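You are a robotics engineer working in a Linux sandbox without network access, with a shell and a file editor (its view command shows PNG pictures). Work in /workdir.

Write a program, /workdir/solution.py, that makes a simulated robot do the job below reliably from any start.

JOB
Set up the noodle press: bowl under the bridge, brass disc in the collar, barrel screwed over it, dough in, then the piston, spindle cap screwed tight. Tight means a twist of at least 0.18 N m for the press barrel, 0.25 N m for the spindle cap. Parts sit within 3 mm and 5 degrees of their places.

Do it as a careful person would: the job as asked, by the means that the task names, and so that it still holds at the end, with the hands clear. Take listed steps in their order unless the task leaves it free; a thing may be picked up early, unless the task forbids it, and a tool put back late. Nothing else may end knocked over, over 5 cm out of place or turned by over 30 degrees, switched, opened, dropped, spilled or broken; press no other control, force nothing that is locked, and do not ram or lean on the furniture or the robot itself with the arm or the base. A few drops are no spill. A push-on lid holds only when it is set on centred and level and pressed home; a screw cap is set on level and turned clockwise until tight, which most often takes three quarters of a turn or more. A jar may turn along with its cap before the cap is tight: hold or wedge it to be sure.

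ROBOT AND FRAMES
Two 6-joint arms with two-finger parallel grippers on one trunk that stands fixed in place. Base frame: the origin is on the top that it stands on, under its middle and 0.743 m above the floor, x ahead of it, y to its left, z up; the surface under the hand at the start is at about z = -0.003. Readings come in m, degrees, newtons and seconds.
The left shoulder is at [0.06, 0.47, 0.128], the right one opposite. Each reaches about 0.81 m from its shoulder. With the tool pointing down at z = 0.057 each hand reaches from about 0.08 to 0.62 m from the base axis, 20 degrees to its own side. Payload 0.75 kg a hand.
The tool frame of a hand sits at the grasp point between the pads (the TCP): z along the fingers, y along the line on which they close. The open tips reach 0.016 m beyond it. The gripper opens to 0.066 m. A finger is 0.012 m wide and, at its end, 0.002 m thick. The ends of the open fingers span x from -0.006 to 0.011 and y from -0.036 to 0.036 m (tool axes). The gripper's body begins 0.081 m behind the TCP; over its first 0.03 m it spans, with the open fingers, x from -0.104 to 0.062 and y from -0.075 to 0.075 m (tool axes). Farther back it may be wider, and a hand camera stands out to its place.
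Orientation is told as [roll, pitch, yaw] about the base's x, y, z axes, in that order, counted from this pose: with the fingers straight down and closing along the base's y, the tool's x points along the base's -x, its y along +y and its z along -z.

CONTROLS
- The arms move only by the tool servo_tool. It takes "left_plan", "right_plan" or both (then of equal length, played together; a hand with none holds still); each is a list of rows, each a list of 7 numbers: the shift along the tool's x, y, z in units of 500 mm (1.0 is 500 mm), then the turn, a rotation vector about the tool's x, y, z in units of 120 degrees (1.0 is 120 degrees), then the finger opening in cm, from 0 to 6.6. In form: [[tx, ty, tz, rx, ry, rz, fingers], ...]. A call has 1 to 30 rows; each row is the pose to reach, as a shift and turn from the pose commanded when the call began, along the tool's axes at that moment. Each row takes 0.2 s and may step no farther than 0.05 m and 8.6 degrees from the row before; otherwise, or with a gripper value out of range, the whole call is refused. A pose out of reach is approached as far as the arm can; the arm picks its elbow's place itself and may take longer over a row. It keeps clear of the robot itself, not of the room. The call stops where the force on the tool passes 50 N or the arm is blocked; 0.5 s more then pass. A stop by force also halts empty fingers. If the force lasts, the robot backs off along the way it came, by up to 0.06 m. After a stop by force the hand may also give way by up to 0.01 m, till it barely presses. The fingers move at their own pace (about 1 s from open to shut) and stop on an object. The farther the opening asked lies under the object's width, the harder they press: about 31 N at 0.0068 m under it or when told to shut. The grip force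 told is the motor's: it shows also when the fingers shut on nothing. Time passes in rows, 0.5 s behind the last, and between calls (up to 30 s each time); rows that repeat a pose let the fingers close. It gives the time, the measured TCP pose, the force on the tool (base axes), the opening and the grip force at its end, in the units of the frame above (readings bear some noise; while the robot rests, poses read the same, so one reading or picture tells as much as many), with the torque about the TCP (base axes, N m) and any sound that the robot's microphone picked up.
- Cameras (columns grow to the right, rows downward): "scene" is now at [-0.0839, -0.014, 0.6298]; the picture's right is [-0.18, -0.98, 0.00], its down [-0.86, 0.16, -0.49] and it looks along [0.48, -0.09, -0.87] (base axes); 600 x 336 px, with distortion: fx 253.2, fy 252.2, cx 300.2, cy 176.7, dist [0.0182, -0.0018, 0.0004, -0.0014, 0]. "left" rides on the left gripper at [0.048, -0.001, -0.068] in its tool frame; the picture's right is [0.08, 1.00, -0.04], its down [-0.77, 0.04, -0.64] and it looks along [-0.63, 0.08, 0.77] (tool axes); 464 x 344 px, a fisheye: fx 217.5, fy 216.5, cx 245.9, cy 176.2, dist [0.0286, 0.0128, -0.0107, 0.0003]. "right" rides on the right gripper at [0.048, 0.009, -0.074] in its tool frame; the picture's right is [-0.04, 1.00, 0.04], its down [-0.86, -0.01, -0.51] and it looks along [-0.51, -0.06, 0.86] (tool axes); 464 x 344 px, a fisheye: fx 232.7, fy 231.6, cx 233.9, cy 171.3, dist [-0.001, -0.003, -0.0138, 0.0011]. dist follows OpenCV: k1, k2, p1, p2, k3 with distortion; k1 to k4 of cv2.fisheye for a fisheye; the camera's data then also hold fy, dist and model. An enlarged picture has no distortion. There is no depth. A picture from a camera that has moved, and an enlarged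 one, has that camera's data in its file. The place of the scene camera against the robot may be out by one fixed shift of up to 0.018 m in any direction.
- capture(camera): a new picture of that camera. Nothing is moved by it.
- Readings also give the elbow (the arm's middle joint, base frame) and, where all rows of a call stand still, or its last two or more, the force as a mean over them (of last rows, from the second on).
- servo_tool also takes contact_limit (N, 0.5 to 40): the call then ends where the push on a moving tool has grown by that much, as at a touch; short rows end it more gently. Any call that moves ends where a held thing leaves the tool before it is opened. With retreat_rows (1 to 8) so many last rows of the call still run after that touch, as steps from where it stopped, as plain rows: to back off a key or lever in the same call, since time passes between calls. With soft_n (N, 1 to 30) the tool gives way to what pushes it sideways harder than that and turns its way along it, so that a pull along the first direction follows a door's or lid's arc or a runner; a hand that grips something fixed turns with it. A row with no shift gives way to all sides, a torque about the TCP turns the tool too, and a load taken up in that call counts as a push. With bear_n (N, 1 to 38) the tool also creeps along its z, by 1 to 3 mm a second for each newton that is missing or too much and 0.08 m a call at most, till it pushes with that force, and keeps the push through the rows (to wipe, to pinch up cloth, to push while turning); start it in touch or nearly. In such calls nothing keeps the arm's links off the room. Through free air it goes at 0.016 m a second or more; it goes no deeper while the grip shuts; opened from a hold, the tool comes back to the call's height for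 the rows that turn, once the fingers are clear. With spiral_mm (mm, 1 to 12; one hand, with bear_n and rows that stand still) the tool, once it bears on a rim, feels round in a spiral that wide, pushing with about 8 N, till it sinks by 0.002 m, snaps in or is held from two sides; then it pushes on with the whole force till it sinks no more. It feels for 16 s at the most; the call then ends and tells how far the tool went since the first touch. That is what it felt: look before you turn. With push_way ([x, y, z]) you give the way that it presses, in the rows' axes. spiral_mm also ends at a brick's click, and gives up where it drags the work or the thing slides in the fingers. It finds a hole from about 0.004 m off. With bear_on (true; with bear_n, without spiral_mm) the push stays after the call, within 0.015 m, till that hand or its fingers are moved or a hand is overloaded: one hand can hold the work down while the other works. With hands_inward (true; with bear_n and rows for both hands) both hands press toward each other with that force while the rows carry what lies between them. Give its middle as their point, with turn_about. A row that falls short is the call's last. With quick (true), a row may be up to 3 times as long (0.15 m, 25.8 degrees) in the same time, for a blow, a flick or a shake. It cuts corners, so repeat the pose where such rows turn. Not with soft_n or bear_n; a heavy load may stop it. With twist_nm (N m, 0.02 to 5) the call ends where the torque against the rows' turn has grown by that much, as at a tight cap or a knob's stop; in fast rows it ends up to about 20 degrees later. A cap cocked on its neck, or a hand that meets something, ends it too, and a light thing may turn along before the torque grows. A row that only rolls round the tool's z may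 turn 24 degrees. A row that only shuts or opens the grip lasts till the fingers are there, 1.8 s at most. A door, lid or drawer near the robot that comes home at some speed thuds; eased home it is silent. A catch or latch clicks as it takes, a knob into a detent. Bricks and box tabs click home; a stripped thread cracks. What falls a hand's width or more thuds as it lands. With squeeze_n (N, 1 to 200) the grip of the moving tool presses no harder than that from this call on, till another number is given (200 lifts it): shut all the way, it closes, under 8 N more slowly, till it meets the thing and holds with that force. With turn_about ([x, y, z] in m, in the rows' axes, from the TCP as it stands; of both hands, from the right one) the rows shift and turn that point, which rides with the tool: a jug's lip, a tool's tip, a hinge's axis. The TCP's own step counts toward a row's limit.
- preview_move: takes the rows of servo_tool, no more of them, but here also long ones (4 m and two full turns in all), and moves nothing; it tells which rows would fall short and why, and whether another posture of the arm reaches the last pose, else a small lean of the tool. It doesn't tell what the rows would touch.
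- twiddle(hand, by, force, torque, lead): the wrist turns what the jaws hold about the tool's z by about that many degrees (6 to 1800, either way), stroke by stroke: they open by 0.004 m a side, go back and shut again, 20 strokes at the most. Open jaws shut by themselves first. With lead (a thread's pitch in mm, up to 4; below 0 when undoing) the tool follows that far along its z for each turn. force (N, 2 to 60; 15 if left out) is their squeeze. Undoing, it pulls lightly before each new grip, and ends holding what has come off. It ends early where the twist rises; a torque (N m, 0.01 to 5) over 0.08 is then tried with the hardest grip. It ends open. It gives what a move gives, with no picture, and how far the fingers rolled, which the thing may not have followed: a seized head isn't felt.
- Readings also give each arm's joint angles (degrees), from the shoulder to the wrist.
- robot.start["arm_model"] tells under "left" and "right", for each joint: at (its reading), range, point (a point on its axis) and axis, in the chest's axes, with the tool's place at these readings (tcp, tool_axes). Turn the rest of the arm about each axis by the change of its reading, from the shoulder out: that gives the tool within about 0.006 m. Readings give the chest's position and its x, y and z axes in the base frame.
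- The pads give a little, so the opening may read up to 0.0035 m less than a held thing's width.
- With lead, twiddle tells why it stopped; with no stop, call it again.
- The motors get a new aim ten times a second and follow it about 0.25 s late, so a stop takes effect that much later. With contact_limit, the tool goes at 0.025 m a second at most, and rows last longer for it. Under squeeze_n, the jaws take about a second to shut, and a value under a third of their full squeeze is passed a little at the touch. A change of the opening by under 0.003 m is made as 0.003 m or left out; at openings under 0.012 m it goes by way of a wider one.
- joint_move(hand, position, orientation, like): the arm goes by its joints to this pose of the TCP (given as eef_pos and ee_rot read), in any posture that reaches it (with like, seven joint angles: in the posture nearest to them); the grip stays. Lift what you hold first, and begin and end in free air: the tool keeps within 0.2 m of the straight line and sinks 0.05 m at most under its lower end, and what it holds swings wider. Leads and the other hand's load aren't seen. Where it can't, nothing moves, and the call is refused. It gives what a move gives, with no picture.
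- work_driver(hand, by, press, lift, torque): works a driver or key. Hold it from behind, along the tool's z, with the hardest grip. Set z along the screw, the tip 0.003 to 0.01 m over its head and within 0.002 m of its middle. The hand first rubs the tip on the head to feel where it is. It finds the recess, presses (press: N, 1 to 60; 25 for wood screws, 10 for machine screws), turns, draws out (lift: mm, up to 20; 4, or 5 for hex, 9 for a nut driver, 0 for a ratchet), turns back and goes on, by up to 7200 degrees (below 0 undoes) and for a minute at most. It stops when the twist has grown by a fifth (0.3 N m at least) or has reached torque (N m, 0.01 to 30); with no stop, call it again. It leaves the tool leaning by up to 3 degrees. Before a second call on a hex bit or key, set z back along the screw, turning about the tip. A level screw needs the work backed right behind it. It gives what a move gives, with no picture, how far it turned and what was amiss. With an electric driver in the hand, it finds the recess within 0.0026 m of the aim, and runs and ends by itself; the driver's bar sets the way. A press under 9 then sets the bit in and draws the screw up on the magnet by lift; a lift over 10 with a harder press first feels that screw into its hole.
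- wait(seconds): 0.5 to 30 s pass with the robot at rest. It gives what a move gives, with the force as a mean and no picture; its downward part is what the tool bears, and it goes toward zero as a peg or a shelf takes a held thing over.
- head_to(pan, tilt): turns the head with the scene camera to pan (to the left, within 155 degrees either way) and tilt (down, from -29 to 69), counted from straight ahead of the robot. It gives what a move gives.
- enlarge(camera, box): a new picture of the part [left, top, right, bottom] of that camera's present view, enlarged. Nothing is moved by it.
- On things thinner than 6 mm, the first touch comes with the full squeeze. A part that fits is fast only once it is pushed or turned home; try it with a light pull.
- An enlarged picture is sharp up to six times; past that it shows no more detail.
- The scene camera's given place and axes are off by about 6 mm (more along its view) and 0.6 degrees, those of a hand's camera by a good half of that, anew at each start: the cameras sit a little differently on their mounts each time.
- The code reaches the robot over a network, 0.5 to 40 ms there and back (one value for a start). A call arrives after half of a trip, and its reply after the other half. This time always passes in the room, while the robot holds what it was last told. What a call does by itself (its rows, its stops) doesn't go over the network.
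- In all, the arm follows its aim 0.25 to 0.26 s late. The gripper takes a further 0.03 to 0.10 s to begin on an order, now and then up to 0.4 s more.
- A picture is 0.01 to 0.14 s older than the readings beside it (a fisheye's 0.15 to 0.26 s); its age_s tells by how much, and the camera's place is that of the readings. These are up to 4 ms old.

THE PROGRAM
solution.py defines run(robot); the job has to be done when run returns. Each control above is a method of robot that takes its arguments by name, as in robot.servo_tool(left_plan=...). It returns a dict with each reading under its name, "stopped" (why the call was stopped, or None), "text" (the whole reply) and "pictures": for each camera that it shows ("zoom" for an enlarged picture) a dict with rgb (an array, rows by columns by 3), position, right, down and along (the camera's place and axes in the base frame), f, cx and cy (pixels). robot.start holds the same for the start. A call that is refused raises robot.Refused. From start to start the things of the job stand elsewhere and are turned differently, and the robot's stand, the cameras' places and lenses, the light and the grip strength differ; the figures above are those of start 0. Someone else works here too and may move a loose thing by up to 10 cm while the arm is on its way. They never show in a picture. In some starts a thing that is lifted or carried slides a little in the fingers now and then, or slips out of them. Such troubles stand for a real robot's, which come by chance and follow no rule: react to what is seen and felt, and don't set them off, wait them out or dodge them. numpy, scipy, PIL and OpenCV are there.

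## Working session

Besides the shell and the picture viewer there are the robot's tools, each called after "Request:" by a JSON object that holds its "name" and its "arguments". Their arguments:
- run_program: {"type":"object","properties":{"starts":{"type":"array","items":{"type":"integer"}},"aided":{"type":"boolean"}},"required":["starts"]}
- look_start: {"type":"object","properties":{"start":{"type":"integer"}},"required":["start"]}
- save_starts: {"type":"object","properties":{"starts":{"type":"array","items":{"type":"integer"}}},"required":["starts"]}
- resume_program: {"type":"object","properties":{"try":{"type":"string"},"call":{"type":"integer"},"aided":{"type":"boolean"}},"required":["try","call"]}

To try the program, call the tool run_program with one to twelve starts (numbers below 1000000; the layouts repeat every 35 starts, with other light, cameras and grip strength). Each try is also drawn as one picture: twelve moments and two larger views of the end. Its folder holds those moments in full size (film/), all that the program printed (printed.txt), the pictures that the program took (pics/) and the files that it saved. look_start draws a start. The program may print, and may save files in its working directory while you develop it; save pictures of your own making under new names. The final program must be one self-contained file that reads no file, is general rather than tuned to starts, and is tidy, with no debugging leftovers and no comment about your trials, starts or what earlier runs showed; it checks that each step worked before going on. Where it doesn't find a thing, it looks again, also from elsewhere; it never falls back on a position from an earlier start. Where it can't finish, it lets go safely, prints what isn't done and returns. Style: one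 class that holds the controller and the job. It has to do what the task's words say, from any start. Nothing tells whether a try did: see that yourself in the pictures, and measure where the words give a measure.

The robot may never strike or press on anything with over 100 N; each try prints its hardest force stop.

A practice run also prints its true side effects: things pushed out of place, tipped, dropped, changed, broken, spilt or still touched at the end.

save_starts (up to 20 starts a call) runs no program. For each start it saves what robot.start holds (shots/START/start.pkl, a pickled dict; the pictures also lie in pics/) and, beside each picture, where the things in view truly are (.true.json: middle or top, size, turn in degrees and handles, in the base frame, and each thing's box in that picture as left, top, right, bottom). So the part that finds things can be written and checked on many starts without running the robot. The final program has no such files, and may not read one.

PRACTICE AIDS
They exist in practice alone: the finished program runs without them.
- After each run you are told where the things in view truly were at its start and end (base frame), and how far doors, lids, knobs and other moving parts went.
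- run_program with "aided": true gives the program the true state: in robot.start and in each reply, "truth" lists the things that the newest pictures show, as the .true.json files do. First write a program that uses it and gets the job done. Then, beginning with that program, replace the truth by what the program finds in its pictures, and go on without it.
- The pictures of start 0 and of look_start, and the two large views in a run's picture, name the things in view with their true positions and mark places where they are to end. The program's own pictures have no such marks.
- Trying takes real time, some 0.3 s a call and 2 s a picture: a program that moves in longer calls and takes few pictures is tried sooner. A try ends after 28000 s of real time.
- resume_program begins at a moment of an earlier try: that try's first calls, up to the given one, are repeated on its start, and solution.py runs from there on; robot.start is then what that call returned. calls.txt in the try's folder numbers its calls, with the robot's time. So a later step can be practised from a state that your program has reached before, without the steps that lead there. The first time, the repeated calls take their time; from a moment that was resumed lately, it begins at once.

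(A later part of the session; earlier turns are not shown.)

View /workdir/view/a.png

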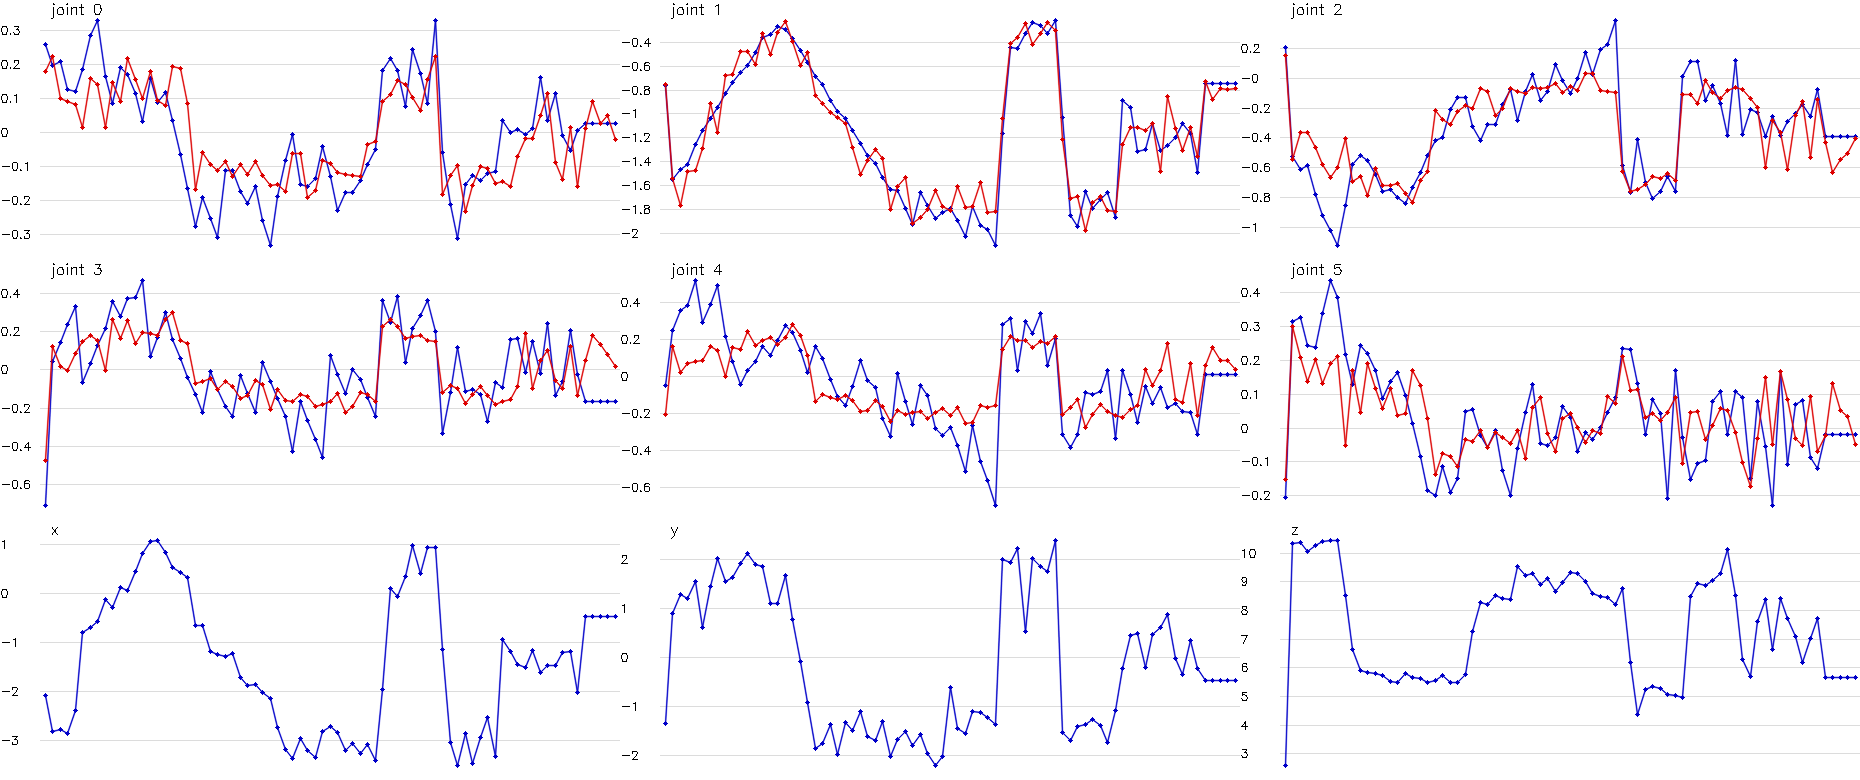

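```bash
cd /workdir; ls -la; ls src dev runs; cat src/a_geom.py; cat src/b_solids.py
```

```text
total 48
drwxr-xr-x  9 agent agent 4096 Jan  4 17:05 .
drwxr-xr-x 22 root  root  4096 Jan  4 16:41 ..
drwxr-xr-x  2 agent agent 4096 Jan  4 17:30 dev
drwxr-xr-x  2 agent agent 4096 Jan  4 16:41 pics
drwxr-xr-x 11 agent agent 4096 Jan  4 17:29 runs
drwxr-xr-x 36 agent agent 4096 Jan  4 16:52 shots
-rw-r--r--  1 agent agent 6874 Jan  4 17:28 solution.py
drwxr-xr-x  2 agent agent 4096 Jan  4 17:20 src
drwxr-xr-x  3 agent agent 4096 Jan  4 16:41 start0
drwxr-xr-x  2 agent agent 4096 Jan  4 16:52 view
dev:
base.py
fing.py
fit0.py
geo1.py
geo2.py
geo3.py
geo4.py
kin0.py
kin1.py
mont.py
mot0.py
mv.py
mv2.py
plot.py
res1.pkl
res2.pkl
res3.pkl
shapes0.py
shapes1.py

runs:
002_start1
004_start0
005_start0
006_start35
007_start10
008_start11
008_start27
009_start0
010_start1

src:
a_geom.py
b_solids.py
"""Sets up the noodle press: bowl, bridge, brass disc, barrel, dough, piston and spindle cap.

Lengths are in millimetres, angles in degrees and poses are 4 x 4 matrices.
"""
import itertools
from types import SimpleNamespace as Record

import cv2
import numpy as np
from scipy.spatial import ConvexHull
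from scipy.spatial.transform import Rotation

X, Y, Z = np.eye(3)


# ---------------------------------------------------------------- poses

def unit(v):
    return v / (np.linalg.norm(v, axis=-1, keepdims=True) + 1e-12)


def turn(vector):
    """Rotation matrix of a rotation vector."""
    return cv2.Rodrigues(np.radians(vector, dtype=float))[0]


def turn_vector(matrix):
    return np.degrees(Rotation.from_matrix(matrix[:3, :3]).as_rotvec())


def angle(a, b):
    return float(np.degrees(np.arctan2(np.linalg.norm(np.cross(a, b)), np.dot(a, b))))


def swing(a, b):
    """The shortest rotation that takes direction a to direction b."""
    return turn(unit(np.cross(a, b)) * angle(a, b))


def pose(rotation=np.eye(3), place=(0, 0, 0)):
    result = np.eye(4)
    result[:3, :3], result[:3, 3] = rotation, place
    return result


def shift(*place):
    return pose(place=np.ravel(place))


def inverse(frame):
    return pose(frame[:3, :3].T, -frame[:3, :3].T @ frame[:3, 3])


def apply(frame, points):
    return np.asarray(points, float) @ frame[:3, :3].T + frame[:3, 3]


def nudged(frame, step):
    """The pose shifted by step[:3] and turned about its origin by step[3:], both in outer axes."""
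    return pose(turn(step[3:6]) @ frame[:3, :3], frame[:3, 3] + step[:3])


def offset(frame, reference):
    """The step for nudged() that leads from reference to frame."""
    return np.r_[frame[:3, 3] - reference[:3, 3], turn_vector(frame[:3, :3] @ reference[:3, :3].T)]


# ---------------------------------------------------------------- solids

def lathe(profile, rings, sides=(), frame=np.eye(4)):
    """Surface of revolution of (radius, height) points.

    rings are the points that show as circles, sides the segments whose silhouettes show.
    """
    return Record(profile=np.array(profile, float), rings=rings, sides=sides, frame=frame, planes=None)


def hull(corners, drawn=True):
    """Convex solid; its sharp edges and its silhouette show."""
    corners = np.array(corners, float)
    faces = ConvexHull(corners)
    normals = faces.equations[:, :3]
    edges = [(*corners[np.intersect1d(faces.simplices[i], faces.simplices[j])], normals[i], normals[j])
             for i, others in enumerate(faces.neighbors) for j in others
             if drawn and i < j and normals[i] @ normals[j] < 0.999]
    return Record(corners=corners, planes=np.unique(faces.equations.round(6), axis=0),
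                  edges=[edge for edge in edges if np.linalg.norm(edge[0] - edge[1]) > 6])


def box(xs, ys, zs, drawn=True):
    return hull(list(itertools.product(xs, ys, zs)), drawn)


def rounded_box(half_length, half_width, height, radius):
    arc = np.radians([15, 45, 75])
    return hull([(i * (half_length - radius + radius * c), j * (half_width - radius + radius * c),
                  height / 2 + k * (height / 2 - radius + radius * s))
                 for c, s in zip(np.cos(arc), np.sin(arc)) for i, j, k in itertools.product((-1, 1), repeat=3)])


def circle(radius, height, count):
    """Points on a circle about z, with their tangents."""
    a = np.arange(count) * 2 * np.pi / count
    return (np.c_[radius * np.cos(a), radius * np.sin(a), np.full(count, height)],
            np.c_[-np.sin(a), np.cos(a), np.zeros(count)])


def segment(a, b, spacing):
    """Points between a and b, with their tangents."""
    count = max(2, int(np.linalg.norm(b - a) / spacing))
    return a + np.outer(np.arange(1, count + 1) / (count + 1), b - a), np.tile(unit(b - a), (count, 1))


def outline(shape, eye, spacing):
    """Points and tangents on the edges that a list of solids shows to an eye."""
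    curves = []
    for solid in shape:
        if solid.planes is not None:
            curves += [segment(a, b, spacing) for a, b, one, other in solid.edges
                       if one @ other < 0.5 or (one @ (eye - a)) * (other @ (eye - a)) < 0]
            continue
        local = [circle(r, z, max(10, int(2 * np.pi * r / spacing))) for r, z in solid.profile[list(solid.rings)]]
        ex, ey, ez = apply(inverse(solid.frame), eye)
        for i in solid.sides:
            (r0, z0), (r1, z1) = solid.profile[i:i + 2]
            cosine = (r0 + (r1 - r0) * (ez - z0) / (z1 - z0)) / (np.hypot(ex, ey) + 1e-9)
            if abs(cosine) < 0.95:
                for a in np.arctan2(ey, ex) + np.arccos(cosine) * np.array([-1, 1]):
                    out = np.array([np.cos(a), np.sin(a), 0])
                    local.append(segment(r0 * out + z0 * Z, r1 * out + z1 * Z, spacing))
        curves += [(apply(solid.frame, p), t @ solid.frame[:3, :3].T) for p, t in local]
    points, tangents = (np.vstack(c) for c in zip(*curves))
    shown = ~hidden(shape, points, eye)
    return points[shown], tangents[shown]


def hidden(shape, points, eye, margin=-0.35):
    """Which points the solids hide from the eye; convex solids are grown by the margin."""
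    result = np.zeros(len(points), bool)
    for solid in shape:
        if solid.planes is not None:
            slope = (eye - points) @ solid.planes[:, :3].T + 1e-9
            t = (margin - points @ solid.planes[:, :3].T - solid.planes[:, 3]) / slope
            result |= np.where(slope < 0, t, 0).max(1, initial=0) < np.where(slope > 0, t, 1).min(1, initial=1)
            continue
        start = apply(inverse(solid.frame), points)
        ray = apply(inverse(solid.frame), eye) - start
        length = np.linalg.norm(ray, axis=1, keepdims=True)
        (px, py, pz), (dx, dy, dz) = start.T[..., None], (ray / length).T[..., None]
        (r0, z0), (r1, z1) = solid.profile[:-1].T, solid.profile[1:].T
        z1 = np.where(z1 == z0, z0 + 0.01, z1)
        slope = (r1 - r0) / (z1 - z0)
        radius = r0 + slope * (pz - z0)
        a = dx ** 2 + dy ** 2 - (slope * dz) ** 2 + 1e-12
        b = px * dx + py * dy - radius * slope * dz
        root = b * b - a * (px ** 2 + py ** 2 - radius ** 2)
        for sign in (-1, 1):
            t = (sign * np.sqrt(root.clip(0)) - b) / a
            z = pz + t * dz
            result |= ((root > 0) & (t > 1) & (t < length) & ((z - z0) * (z - z1) < 0)).any(1)
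    return result
```

```bash
cd /workdir; cat dev/fit0.py; cat dev/shapes1.py; cat dev/kin0.py; cat dev/mot0.py
```

```text
exec(open('/workdir/src/a_geom.py').read())
def lathe(profile, frame=np.eye(4), rings=None, sides=None):
    profile=np.array(profile,float)
    rings=[i for i in range(len(profile)) if profile[i,0]>0] if rings is None else rings
    sides=[i for i in range(len(profile)-1) if profile[i+1,1]-profile[i,1]>4] if sides is None else sides
    return Record(kind='lathe',profile=profile,frame=frame,rings=rings,sides=sides)
def hull(corners, edges=()):
    corners=np.array(corners,float)
    return Record(kind='hull',corners=corners,planes=np.unique(ConvexHull(corners).equations.round(6),axis=0),edges=edges)
def box(x,y,z,edges=None):
    c=list(itertools.product(x,y,z))
    return hull(c,[(i,i^b) for i in range(8) for b in (1,2,4) if i<i^b] if edges is None else edges)
def outline(shape, eye, counts=None, step=2.5):
    P=[];T=[];C=[]
    def num(n):
        n=counts[len(C)] if counts is not None else n; C.append(n); return n
    def line(a,b,ok=True):
        n=num(max(2,int(np.linalg.norm(b-a)/step)) if ok else 0); t=(np.arange(n)+1)/(n+1)
        return a+t[:,None]*(b-a),np.tile(unit(b-a),(n,1))
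    for s in shape:
        if s.kind=='hull':
            for i,j in s.edges:
                p,t=line(s.corners[i],s.corners[j]); P.append(p);T.append(t)
            continue
        e=apply(inverse(s.frame),eye); L=[]
        for i in s.rings:
            r,z=s.profile[i]; n=num(max(16,int(6.28*r/step))); a=np.arange(n)*2*np.pi/n
            L.append((np.c_[r*np.cos(a),r*np.sin(a),np.full(n,z)],np.c_[-np.sin(a),np.cos(a),np.zeros(n)]))
        for i in s.sides:
            (r0,z0),(r1,z1)=s.profile[i:i+2]
            c=(r0+(r1-r0)*(e[2]-z0)/(z1-z0))/(np.hypot(e[0],e[1])+1e-9)
            for sg in(-1,1):
                a=np.arctan2(e[1],e[0])+sg*np.arccos(np.clip(c,-1,1)); d=np.array([np.cos(a),np.sin(a),0])
                L.append(line(r0*d+z0*Z,r1*d+z1*Z,abs(c)<.95))
        for p,t in L: P.append(apply(s.frame,p));T.append(t@s.frame[:3,:3].T)
    return np.vstack(P),np.vstack(T),C
def hidden(shape, points, eye, skin=0.35):
    out=np.zeros(len(points),bool)
    for s in shape:
        if s.kind=='hull':
            a=points@s.planes[:,:3].T+s.planes[:,3]+skin; b=(eye-points)@s.planes[:,:3].T
            t=-a/np.where(np.abs(b)<1e-9,1e-9,b)
            out|=np.where(b<=-1e-9,t,0).max(1).clip(0)<np.where(b>-1e-9,t,1).min(1).clip(None,1)
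            continue
        I=inverse(s.frame); p=apply(I,points); d=apply(I,eye)-p; ln=np.linalg.norm(d,axis=1); d/=ln[:,None]
        for (r0,z0),(r1,z1) in zip(s.profile,s.profile[1:]):
            if abs(z1-z0)<1e-3:
                t=(z0-p[:,2])/(d[:,2]+1e-12); r=np.linalg.norm(p[:,:2]+t[:,None]*d[:,:2],axis=1)
                out|=(t>1)&(t<ln)&(r>min(r0,r1))&(r<max(r0,r1)); continue
            k=(r1-r0)/(z1-z0); r=r0+k*(p[:,2]-z0)
            A=d[:,0]**2+d[:,1]**2-(k*d[:,2])**2+1e-12; B=p[:,0]*d[:,0]+p[:,1]*d[:,1]-r*k*d[:,2]; Cc=p[:,0]**2+p[:,1]**2-r*r
            q=B*B-A*Cc
            for sg in(-1,1):
                t=(-B+sg*np.sqrt(q.clip(0)))/A; z=p[:,2]+t*d[:,2]
                out|=(q>0)&(t>1)&(t<ln)&(z>min(z0,z1))&(z<max(z0,z1))
    return out
def view(p):
    R=np.c_[p['right'],p['down'],p['along']]; R=Rotation.from_matrix(R).as_matrix()
    return Record(frame=pose(R,np.array(p['position'])*1000),f=p['f'],c=np.array([p['cx'],p['cy']]),rgb=p['rgb'],img=cv2.GaussianBlur(p['rgb'].astype(np.float32),(0,0),0.8))
def project(v,Pc): return Pc[...,:2]/Pc[...,2:]*v.f+v.c
def samples(v,shape,T,step=2.5,dark=True):
    eye=inverse(T)[:3,3]; P,Tn,C=outline(shape,eye,step=step)
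    Pc=apply(T,P); uv=project(v,Pc); t=unit(project(v,Pc+0.1*Tn@T[:3,:3].T)-uv)
    H,W=v.rgb.shape[:2]
    ok=~hidden(shape,P,eye)&(uv>3).all(1)&(uv<[W-4,H-4]).all(1)
    return Record(P=P[ok],Pc=Pc[ok],uv=uv[ok],t=t[ok],n=np.c_[-t[ok,1],t[ok,0]],ok=ok,C=C,curve=np.repeat(np.arange(len(C)),C)[ok])
def edges_near(v,uv,n,reach,K=4,g0=4):
    d=np.arange(-reach-2,reach+3.); t=np.c_[n[:,1],-n[:,0]]
    pr=0
    for a in(-3,-1.5,0,1.5,3):
        g=(uv+a*t)[:,None]+d[:,None]*n[:,None]
        pr=pr+cv2.remap(v.img,g.astype(np.float32),None,cv2.INTER_LINEAR,borderMode=cv2.BORDER_REPLICATE)/5
    g=np.linalg.norm(pr[:,2:]-pr[:,:-2],axis=2)/2
    a,b,c=g[:,:-2],g[:,1:-1],g[:,2:]
    s=np.where((b>a)&(b>=c),b*b/(b*b+g0*g0),0); off=d[2:-2]+(0.5*(a-c)/(a-2*b+c-1e-6)).clip(-.5,.5)
    i=np.argsort(-s,1)[:,:K]
    return np.take_along_axis(off,i,1),np.take_along_axis(s,i,1)
def jac(v,S,T):
    z=S.Pc[:,2:]; g=np.c_[S.n,-(S.n*S.Pc[:,:2]/z).sum(1)]*v.f/z
    return np.c_[g,np.cross(S.Pc-T[:3,3],g)*np.pi/180]
def orient_maps(v,k):
    im=cv2.GaussianBlur(cv2.resize(v.rgb,None,fx=1/k,fy=1/k,interpolation=cv2.INTER_AREA).astype(np.float32),(0,0),0.6)
    gx=cv2.Sobel(im,-1,1,0)/8; gy=cv2.Sobel(im,-1,0,1)/8
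    xx,yy,xy=(gx*gx).sum(2),(gy*gy).sum(2),(gx*gy).sum(2)
    M=[]
    for o in range(12):
        a=o*np.pi/6; m=((xx-yy)*np.cos(a)+2*xy*np.sin(a))/(xx+yy+25)
        m=np.sign(m)*m*m
        M.append(cv2.GaussianBlur(m.clip(-.2).astype(np.float32),(0,0),1))
    return np.array(M)
def search(v,shape,Ts,reach,k=3,keep=4):
    M=orient_maps(v,k); out=[]
    for T in Ts:
        S=samples(v,shape,T,4); z=S.Pc[:,2].mean(); R=int(reach*v.f/z/k)+1
        Mp=np.pad(M,((0,0),(R,R+1),(R,R+1))); o=np.round(np.arctan2(S.n[:,1],S.n[:,0])/(np.pi/12)).astype(int)%12
        ij=np.round((S.uv+.5)/k-.5).astype(int); acc=0
        for (x,y),b in zip(ij,o): acc=acc+Mp[b,y:y+2*R+1,x:x+2*R+1]
        y,x=np.unravel_index(acc.argmax(),acc.shape)
        out.append((acc.max()/len(o),shift((x-R)*k*z/v.f,(y-R)*k*z/v.f,0)@T))
    return [T for s,T in sorted(out,key=lambda a:-a[0])[:keep]]
rng=np.random.default_rng(0)
def refine(v,shape,T,T0,sig,sched=((14,40),(6,12),(3,1))):
    W0=np.diag(1/np.array(sig,float)**2)
    for reach,H in sched:
        S=samples(v,shape,T); D,St=edges_near(v,S.uv,S.n,reach); J=jac(v,S,T); e=offset(T,T0)
        C=np.linalg.inv(J.T@J/len(J)/(reach/5)**2+W0)
        x=rng.normal(size=(H,6))@np.linalg.cholesky(C).T; x[0]=0
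        for s in np.geomspace(reach/3.5,max(.7,reach/10),10):
            r=D-(x@J.T)[...,None]; w=St*np.exp(-.5*(r/s)**2); tot=w.sum(2)+.15
            a=w.sum(2)/tot*.15/s**2; b=(w*D).sum(2)/tot*.15/s**2
            A=np.einsum('hn,ni,nj->hij',a,J,J,optimize=True)+W0
            x=np.linalg.solve(A,(b@J-W0@e)[...,None])[...,0]
        sc=w.max(2).mean(1); h=sc.argmax(); T=nudged(T,x[h])
    return T,sc[h]
def draw(v,items,k=1):
    im=cv2.resize(np.ascontiguousarray(v.rgb[...,::-1]),None,fx=k,fy=k,interpolation=cv2.INTER_CUBIC)
    for shape,T,col in items:
        for u in samples(v,shape,T).uv: cv2.circle(im,tuple((((u+.5)*k-.5)*16).astype(int)),12,col,-1,cv2.LINE_AA,4)
    return im
exec(open('/workdir/dev/fit0.py').read()); exec(open('/workdir/dev/kin0.py').read()); exec(open('/workdir/src/b_solids.py').read().replace('def outline','def outline1').replace("shown = ~hidden(shape, points, eye)","shown=slice(None)"))
import pickle,sys,time; sys.path.insert(0,'/workdir/dev'); from mont import mont
np.set_printoptions(suppress=True,precision=2,linewidth=200)
_c,_s=circle,segment; CNT=Record(l=[],fix=None)
def circle(r,z,n):
    n=CNT.fix[len(CNT.l)] if CNT.fix else n; CNT.l.append(n); return _c(r,z,n)
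def segment(a,b,sp):
    n=CNT.fix[len(CNT.l)] if CNT.fix else max(2,int(np.linalg.norm(b-a)/sp)); CNT.l.append(n)
    return a+np.outer(np.arange(1,n+1)/(n+1),b-a),np.tile(unit(b-a),(n,1))
def outline(shape,eye,counts=None,step=2.5):
    CNT.l=[];CNT.fix=counts; P,T=outline1(shape,eye,step); return P,T,CNT.l
_h=hull
def hull(c,drawn=True):
    h=_h(c,drawn); ix=lambda p:int(np.argmin(np.linalg.norm(h.corners-p,axis=1))); h.edges.sort(key=lambda e:(ix(e[0]),ix(e[1]))); return h
PAR={
'noodle press stand':dict(_L=91.8,W=60,t=12,_rr=2.5,ro=28.3,ri=25,rb=24,rh=15.5,px=71.7,pr=8.4,ph=67,qr=4.6,qh=87.5,tr=2.7,_H=90.9),
'blue-rimmed bowl':dict(_R=53,_H=43.2,ri=50.5,rb=19.2,zb=5.4,r1=52.2,z1=39.8,r2=51.4,z2=36,r3=48.5,r4=41,r5=31,rf=22),
'press bridge':dict(_L=85,W=27.9,t=12,b=0,px=71.7,hr=5.5,cr=18.2,ci=23.5,co=25,_ch=17.5,cb=22.7,cz=16),
'brass noodle disc':dict(_R=21.75,_H=14.5,r=20.8,h=13.5,b=.6),
'rice dough roll':dict(_R=20.25,_H=42.5,r=16.4,h=38.6,b=3.8),
'green piston':dict(_R=21.93,_H=23.2,r=20.5,h=21.6,b=1),
'press barrel':dict(R=28.3,h1=11.6,r=25,h2=14.5,_h3=77,rt=24.7,_H=87,ri=23.5,rs=26,hs=7,rb=22.4,rs2=25.3),
'spindle cap':dict(R=28,h=16.7,rb=9.4,hb=27.2,rs=4.3,hs=90.8,rh=7.6,_H=104.5,br=4.1,bl=40.5,bz=97.7,ri=26,hi=12,ri2=25.3)}
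def build(n,p,sc=1):
    p=Record(**{k.strip('_'):v*sc for k,v in p.items()})
    if n=='noodle press stand':
        return [rounded_box(p.L,p.W,p.t,p.rr),lathe([(p.ro,p.t),(p.ro,p.rh),(p.ri,p.rh),(p.rb,p.t)],[0,1,2,3])]+[lathe([(p.pr,p.t),(p.pr,p.ph),(p.qr,p.ph),(p.qr,p.qh),(p.tr,p.H),(0,p.H)],[1,2,4],[0,2],shift(s*p.px,0,0)) for s in(-1,1)]
    if n=='blue-rimmed bowl':
        return [lathe([(0,0),(p.rf,0),(p.rf,5*sc),(p.r5,8*sc),(p.r4,15*sc),(p.r3,26*sc),(p.r2,p.z2),(p.r1,p.z1),(p.R,p.H),(p.ri,p.H),(p.r3-3,26*sc),(p.r4-3,16*sc),(p.rb,p.zb),(0,p.zb)],[1,6,7,8,9,12],[1,2,3,4,5])]
    if n=='press bridge':
        return [box((-p.L,p.L),(-p.W,p.W),(p.b,p.t)),lathe([(p.co,p.t),(p.co,p.ch),(p.ci,p.ch),(p.cb,p.cz),(p.cb,p.t),(p.cr,p.t)],[0,1,2,3,4,5],[0])]+[lathe([(p.hr,p.t)],[0],[],shift(s*p.px,0,0)) for s in(-1,1)]
    if n=='press barrel':
        return [lathe([(p.rs,0),(p.R,0),(p.R,p.h1),(p.r,p.h2),(p.r,p.h3),(p.rt,p.H),(p.ri,p.H),(p.rb,p.H-2),(p.rb,p.hs),(p.rs2,p.hs),(p.rs2,1),(p.rs,0)],[0,1,2,3,5,6,8,9],[1,3])]
    if n=='spindle cap':
        return [lathe([(0,p.hi),(p.ri2,p.hi),(p.ri,0),(p.R,0),(p.R,p.h),(p.rb,p.h),(p.rb,p.hb),(p.rs,p.hb),(p.rs,p.hs),(p.rh,p.hs),(p.rh,p.H),(0,p.H)],[1,2,3,4,5,6,9,10],[3,5,7,9]),lathe([(0,-p.bl),(p.br,-p.bl),(p.br,p.bl),(0,p.bl)],[1,2],[1],pose(turn(90*Y),p.bz*Z))]
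    return [lathe([(0,0),(p.r,0),(p.R,p.b),(p.R,p.h),(p.r,p.H),(0,p.H)],[2,3,4],[2])]
src=open('/workdir/dev/geo2.py').read(); exec(src[src.index('def shapefit'):src.index("if __name__")].replace("np.round(sc,2).tolist()","len(sc),np.round(np.mean(sc),3)").replace("P=outline(build(n,q,SC[k]),inverse(T)[:3,3],S.C)[0][S.ok]","P=outline(B[key,SC[k]],inverse(T)[:3,3],S.C+[2]*9)[0]\n                if len(P)!=len(S.ok): continue\n                P=P[S.ok]").replace("        m=len(keys);","        B={(key,c):build(n,{**par,key:par[key]+.01},c) for key in keys for c in set(SC)}\n        m=len(keys);"))
def chain(side,q,L=(305.94,300,199.7),bend=11.31):
    T=shift(60,-470*side,128.05); F=[]
    for ax,a,step in zip((Z*side,Y,Y,Z*side,Y,Z*side),q,(0*Z,turn(bend*Y)@Z*L[0],Z*L[1],0*Z,Z*L[2],0*Z)):
        T=T@pose(turn(ax*a)); F.append((T[:3,3].copy(),T[:3,:3]@ax)); T=T@shift(step)
    return T,F
def jacobian(side,q):
    T,F=chain(side,q); return np.array([np.r_[np.cross(a,T[:3,3]-p)*np.pi/180,a] for p,a in F]).T
def readpose(r,h): return pose(Rotation.from_euler('xyz',r[h+'_ee_rot'],degrees=True).as_matrix()@np.diag([-1.,1,-1]),np.array(r[h+'_eef_pos'])*1000)
def readq(r,h): return np.delete(np.array(r[h+'_joint angles']),2)
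SIDE={'left':-1,'right':1}
def gravity(side,q,load=0):
    T,F=chain(side,q); sh,el,wr=F[1][0],F[2][0],F[4][0]
    M=[(.8,sh+(el-sh)*.7,1),(.75,el+(wr-el)*.6,2),(.85,apply(T,[-12,0,-115]),5),(load,T[:3,3],5)]
    return np.array([sum(m*9.81e-3*np.cross(c-p,-Z)@a for m,c,k in M if k>=j) for j,(p,a) in enumerate(F)])
def tpose(t):
    c=np.array(t['centre'])*1000; R=turn(t['yaw']*Z)
    if t['tilt']>45: R=R@turn(t['tilt']*X)
    return pose(R,c-R[:,2]*t['size'][2]*500)
import pickle,time
np.set_printoptions(suppress=True,precision=2,linewidth=200)
LIM=np.array([[-175,175],[-104,70],[2,178],[-175,175],[-105,126],[-175,175.]])
def ik(side,T,L=(305.94,300,199.7),bend=11.31):
    w=T[:3,3]-T[:3,2]*L[2]-[60,-470*side,128.05]; d=np.linalg.norm(w)
    c=(d*d-L[0]**2-L[1]**2)/(2*L[0]*L[1])
    if abs(c)>=1: return None
    e=np.arccos(c); a=np.arctan2(np.hypot(*w[:2]),w[2])-np.arctan2(L[1]*np.sin(e),L[0]+L[1]*c)
    q=np.degrees([np.arctan2(w[1],w[0]),a,e])+[0,-bend,bend]
    R=(turn(q[0]*Z)@turn((q[1]+q[2])*Y)).T@T[:3,:3]
    q=np.r_[q,np.degrees([np.arctan2(R[1,2],R[0,2]),np.arccos(np.clip(R[2,2],-1,1)),np.arctan2(R[2,1],-R[2,0])])]*[side,1,1,side,1,side]
    return q if ((q>LIM[:,0]+2)&(q<LIM[:,1]-2)).all() and q[4]>8 else None
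def fproj(p,P):
    d=np.atleast_2d(P)/1000-p['position']; c=np.c_[d@p['right'],d@p['down'],d@p['along']]
    if p.get('model')=='fisheye':
        r=np.hypot(c[:,0],c[:,1]); th=np.arctan2(r,c[:,2]); k=p['dist']; td=th*(1+k[0]*th**2+k[1]*th**4+k[2]*th**6+k[3]*th**8)
        xy=c[:,:2]*(td/r)[:,None]
    else: xy=c[:,:2]/c[:,2:]
    return xy*p['f']+[p['cx'],p['cy']]
def down(yaw,tilt=0): return turn(yaw*Z)@turn((180-tilt)*Y)
class Dev:
    def __init__(s,robot):
        s.r=robot; s.last=robot.start; s.log=[]
        s.cmd={h:readpose(s.last,h) for h in SIDE}; s.w={h:66 for h in SIDE}; s.moves=[]
        s.qc={h:ik(SIDE[h],s.cmd[h]) for h in SIDE}
    def q(s,h):
        q=ik(SIDE[h],readpose(s.last,h)); return readq(s.last,h) if q is None else q
    def send(s,h,Q,**kw):
        for k in range(0,len(Q),30):
            rows=[]
            for q in Q[k:k+30]:
                T=chain(SIDE[h],q)[0]; D=inverse(s.cmd[h])@T; rows.append([float(x) for x in(*(D[:3,3]/500),*(turn_vector(D)/120),s.w[h]/10)])
            q0=s.q(h); s.last=s.r.servo_tool(**{h+'_plan':rows},**kw); s.cmd[h]=T; s.qc[h]=q
            s.moves.append(dict(h=h,q0=q0,qc=q,q=s.q(h),F=s.last[h+'_contact_force'],M=s.last[h+'_ft_torque'],n=len(rows)))
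            if s.last['stopped']: print('STOP',s.last['stopped']); break
        return s.last
    def goq(s,h,q,hold=0,step=40):
        q0=s.qc[h]; P=[chain(SIDE[h],q0+(q-q0)*t)[0] for t in np.linspace(0,1,11)]
        D=np.array([offset(a,b) for a,b in zip(P,P[1:])]); n=int(10*max(np.linalg.norm(D[:,:3],axis=1).max()/step,np.linalg.norm(D[:,3:],axis=1).max()/7.5,np.abs(q-q0).max()/100))+1
        return s.send(h,[q0+(q-q0)*k/n for k in range(1,n+1)]+[q]*hold)
    def snap(s,cam,box=None,tag=''):
        r=s.r.capture(camera=cam) if box is None else s.r.enlarge(camera=cam,box=[int(b) for b in box])
        p=r['pictures'][cam if box is None else 'zoom']
        s.log.append(dict(cam=cam,tag=tag,box=box,pic=p,truth=r.get('truth'),state={k:v for k,v in s.last.items() if k not in('pictures','truth','text')}))
        return p
    def shot(s,cam,c,rad,tag):
        p=s.snap(cam,tag='full'); u=fproj(p,c)[0]; hw=rad*p['f']/np.linalg.norm(c-p['position']*1000); H,W=p['rgb'].shape[:2]
        try: s.snap(cam,[max(0,u[0]-hw),max(0,u[1]-hw),min(W,u[0]+hw),min(H,u[1]+hw)],tag)
        except s.r.Refused as e: print(tag,e)
    def save(s): pickle.dump(s.log,open('log.pkl','wb')); pickle.dump(s.moves,open('moves.pkl','wb'))
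```

View /workdir/start0/pics/000_scene.png

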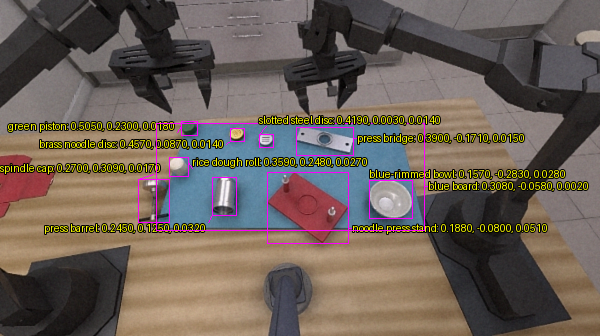

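```bash
cd /workdir; ls shots/0/pics; python3 - <<'E'
import json,glob,numpy as np
for s in list(range(35))+[39]:
    f=glob.glob(f'shots/{s}/pics/*scene*.true.json')
    if not f: continue
    d=json.load(open(f[0])); d=d if isinstance(d,list) else d.get('things',d)
    t={x['name']:x for x in d}
    st=t['noodle press stand']; c=np.array(st['centre'])*1000
    b=t.get('blue board')
    r=lambda n:[int(np.hypot(t[n]['centre'][0]*1000-60,t[n]['centre'][1]*1000-y)) for y in(470,-470)] if n in t else None
    print(s,'stand',r('noodle press stand'),st['yaw'],'board',b and (b['size'],b['centre'],b['yaw']),'bowl',r('blue-rimmed bowl'),'bar',r('press barrel'),[k for k in t if k not in('noodle press stand','blue-rimmed bowl','press bridge','brass noodle disc','rice dough roll','green piston','press barrel','spindle cap','blue board','slotted steel disc')][:1])
E
```

```text
000_left.json
000_left.png
000_left.true.json
000_right.json
000_right.png
000_right.true.json
000_scene.json
000_scene.png
000_scene.true.json
0 stand [564, 410] 43.0 board ([0.672, 0.346, 0.01], [0.308, -0.058, 0.002], 80.0) bowl [759, 210] bar [391, 623] []
1 stand [460, 555] 90.0 board ([0.705, 0.347, 0.01], [0.304, 0.063, 0.001], 84.0) bowl [590, 365] bar [228, 946] []
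2 stand [641, 477] 177.0 board ([0.673, 0.339, 0.01], [0.332, -0.047, -0.001], 92.0) bowl [844, 203] bar [504, 562] []
3 stand [511, 481] -10.0 board ([0.696, 0.329, 0.009], [0.355, 0.002, 0.004], 91.0) bowl [674, 342] bar [627, 521] []
5 stand [516, 450] 97.0 board ([0.673, 0.34, 0.009], [0.319, -0.048, 0.004], 84.0) bowl [798, 178] bar [271, 713] []
6 stand [337, 691] -2.0 board ([0.709, 0.327, 0.01], [0.34, -0.026, 0.0], 88.0) bowl [565, 451] bar [235, 930] []
7 stand [614, 374] -29.0 board ([0.686, 0.337, 0.009], [0.307, -0.07, 0.003], 97.0) bowl [814, 231] bar [304, 809] []
8 stand [515, 447] -86.0 board ([0.673, 0.344, 0.01], [0.283, 0.028, 0.0], 90.0) bowl [738, 216] bar [436, 760] []
9 stand [427, 531] -86.0 board ([0.675, 0.328, 0.01], [0.333, 0.031, -0.002], 82.0) bowl [706, 293] bar [558, 527] []
10 stand [558, 456] 35.0 board ([0.716, 0.335, 0.009], [0.336, -0.083, 0.002], 89.0) bowl [735, 245] bar [470, 675] []
11 stand [497, 576] -97.0 board ([0.682, 0.339, 0.01], [0.335, -0.035, -0.001], 87.0) bowl [703, 299] bar [390, 588] []
12 stand [460, 510] -174.0 board ([0.68, 0.342, 0.009], [0.303, -0.008, -0.004], 98.0) bowl [767, 318] bar [340, 689] []
13 stand [497, 532] 53.0 board ([0.684, 0.334, 0.01], [0.314, -0.038, 0.001], 83.0) bowl [760, 290] bar [290, 857] ['red gift box left inner wall']
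14 stand [517, 449] 94.0 board ([0.706, 0.325, 0.01], [0.3, -0.039, -0.002], 92.0) bowl [844, 222] bar [306, 650] []
15 stand [780, 467] 113.0 board ([0.704, 0.326, 0.009], [0.303, 0.029, 0.001], 99.0) bowl [689, 290] bar [366, 728] []
16 stand [521, 457] 11.0 board ([0.71, 0.328, 0.009], [0.292, -0.02, -0.004], 94.0) bowl [745, 226] bar [380, 563] []
17 stand [459, 521] -159.0 board ([0.671, 0.332, 0.01], [0.315, 0.028, 0.002], 79.0) bowl [676, 330] bar [382, 741] []
18 stand [539, 528] 137.0 board ([0.676, 0.333, 0.009], [0.367, -0.115, -0.002], 93.0) bowl [873, 224] bar [398, 846] []
19 stand [686, 340] -15.0 board ([0.671, 0.325, 0.01], [0.332, -0.128, 0.005], 95.0) bowl [864, 210] bar [316, 822] []
20 stand [510, 468] -71.0 board ([0.676, 0.329, 0.009], [0.291, -0.047, 0.003], 82.0) bowl [763, 212] bar [464, 638] []
21 stand [505, 460] -31.0 board ([0.669, 0.332, 0.01], [0.292, -0.04, -0.002], 95.0) bowl [694, 264] bar [290, 824] []
22 stand [409, 553] -74.0 board ([0.684, 0.344, 0.01], [0.293, -0.055, 0.0], 97.0) bowl [638, 329] bar [413, 637] []
23 stand [406, 575] -165.0 board ([0.67, 0.345, 0.01], [0.279, 0.049, -0.003], 81.0) bowl [644, 355] bar [269, 794] []
24 stand [589, 448] -11.0 board ([0.693, 0.344, 0.01], [0.354, -0.06, 0.001], 89.0) bowl [844, 226] bar [275, 903] []
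25 stand [505, 482] 148.0 board ([0.712, 0.348, 0.01], [0.297, 0.005, -0.005], 88.0) bowl [780, 197] bar [289, 676] []
27 stand [447, 528] 84.0 board ([0.705, 0.346, 0.009], [0.302, -0.003, 0.001], 91.0) bowl [677, 295] bar [318, 782] []
28 stand [502, 477] 19.0 board ([0.682, 0.329, 0.01], [0.319, -0.008, 0.002], 86.0) bowl [754, 239] bar [364, 846] []
29 stand [528, 475] -162.0 board ([0.673, 0.343, 0.01], [0.317, -0.061, 0.002], 102.0) bowl [781, 272] bar [431, 693] []
30 stand [566, 415] -159.0 board ([0.714, 0.333, 0.01], [0.331, -0.101, -0.003], 94.0) bowl [874, 237] bar [324, 625] []
31 stand [457, 550] -106.0 board ([0.696, 0.333, 0.01], [0.315, -0.005, 0.005], 89.0) bowl [786, 232] bar [374, 725] []
32 stand [464, 539] 4.0 board ([0.695, 0.329, 0.009], [0.316, 0.009, -0.004], 91.0) bowl [640, 307] bar [216, 862] []
33 stand [546, 505] 89.0 board ([0.719, 0.343, 0.01], [0.334, -0.037, -0.004], 84.0) bowl [771, 242] bar [458, 703] []
34 stand [620, 403] -88.0 board ([0.69, 0.324, 0.009], [0.329, -0.084, -0.002], 92.0) bowl [835, 249] bar [440, 636] []
39 stand [445, 556] 109.0 board ([0.668, 0.347, 0.01], [0.353, -0.06, 0.003], 84.0) bowl [735, 243] bar [490, 865] []
```

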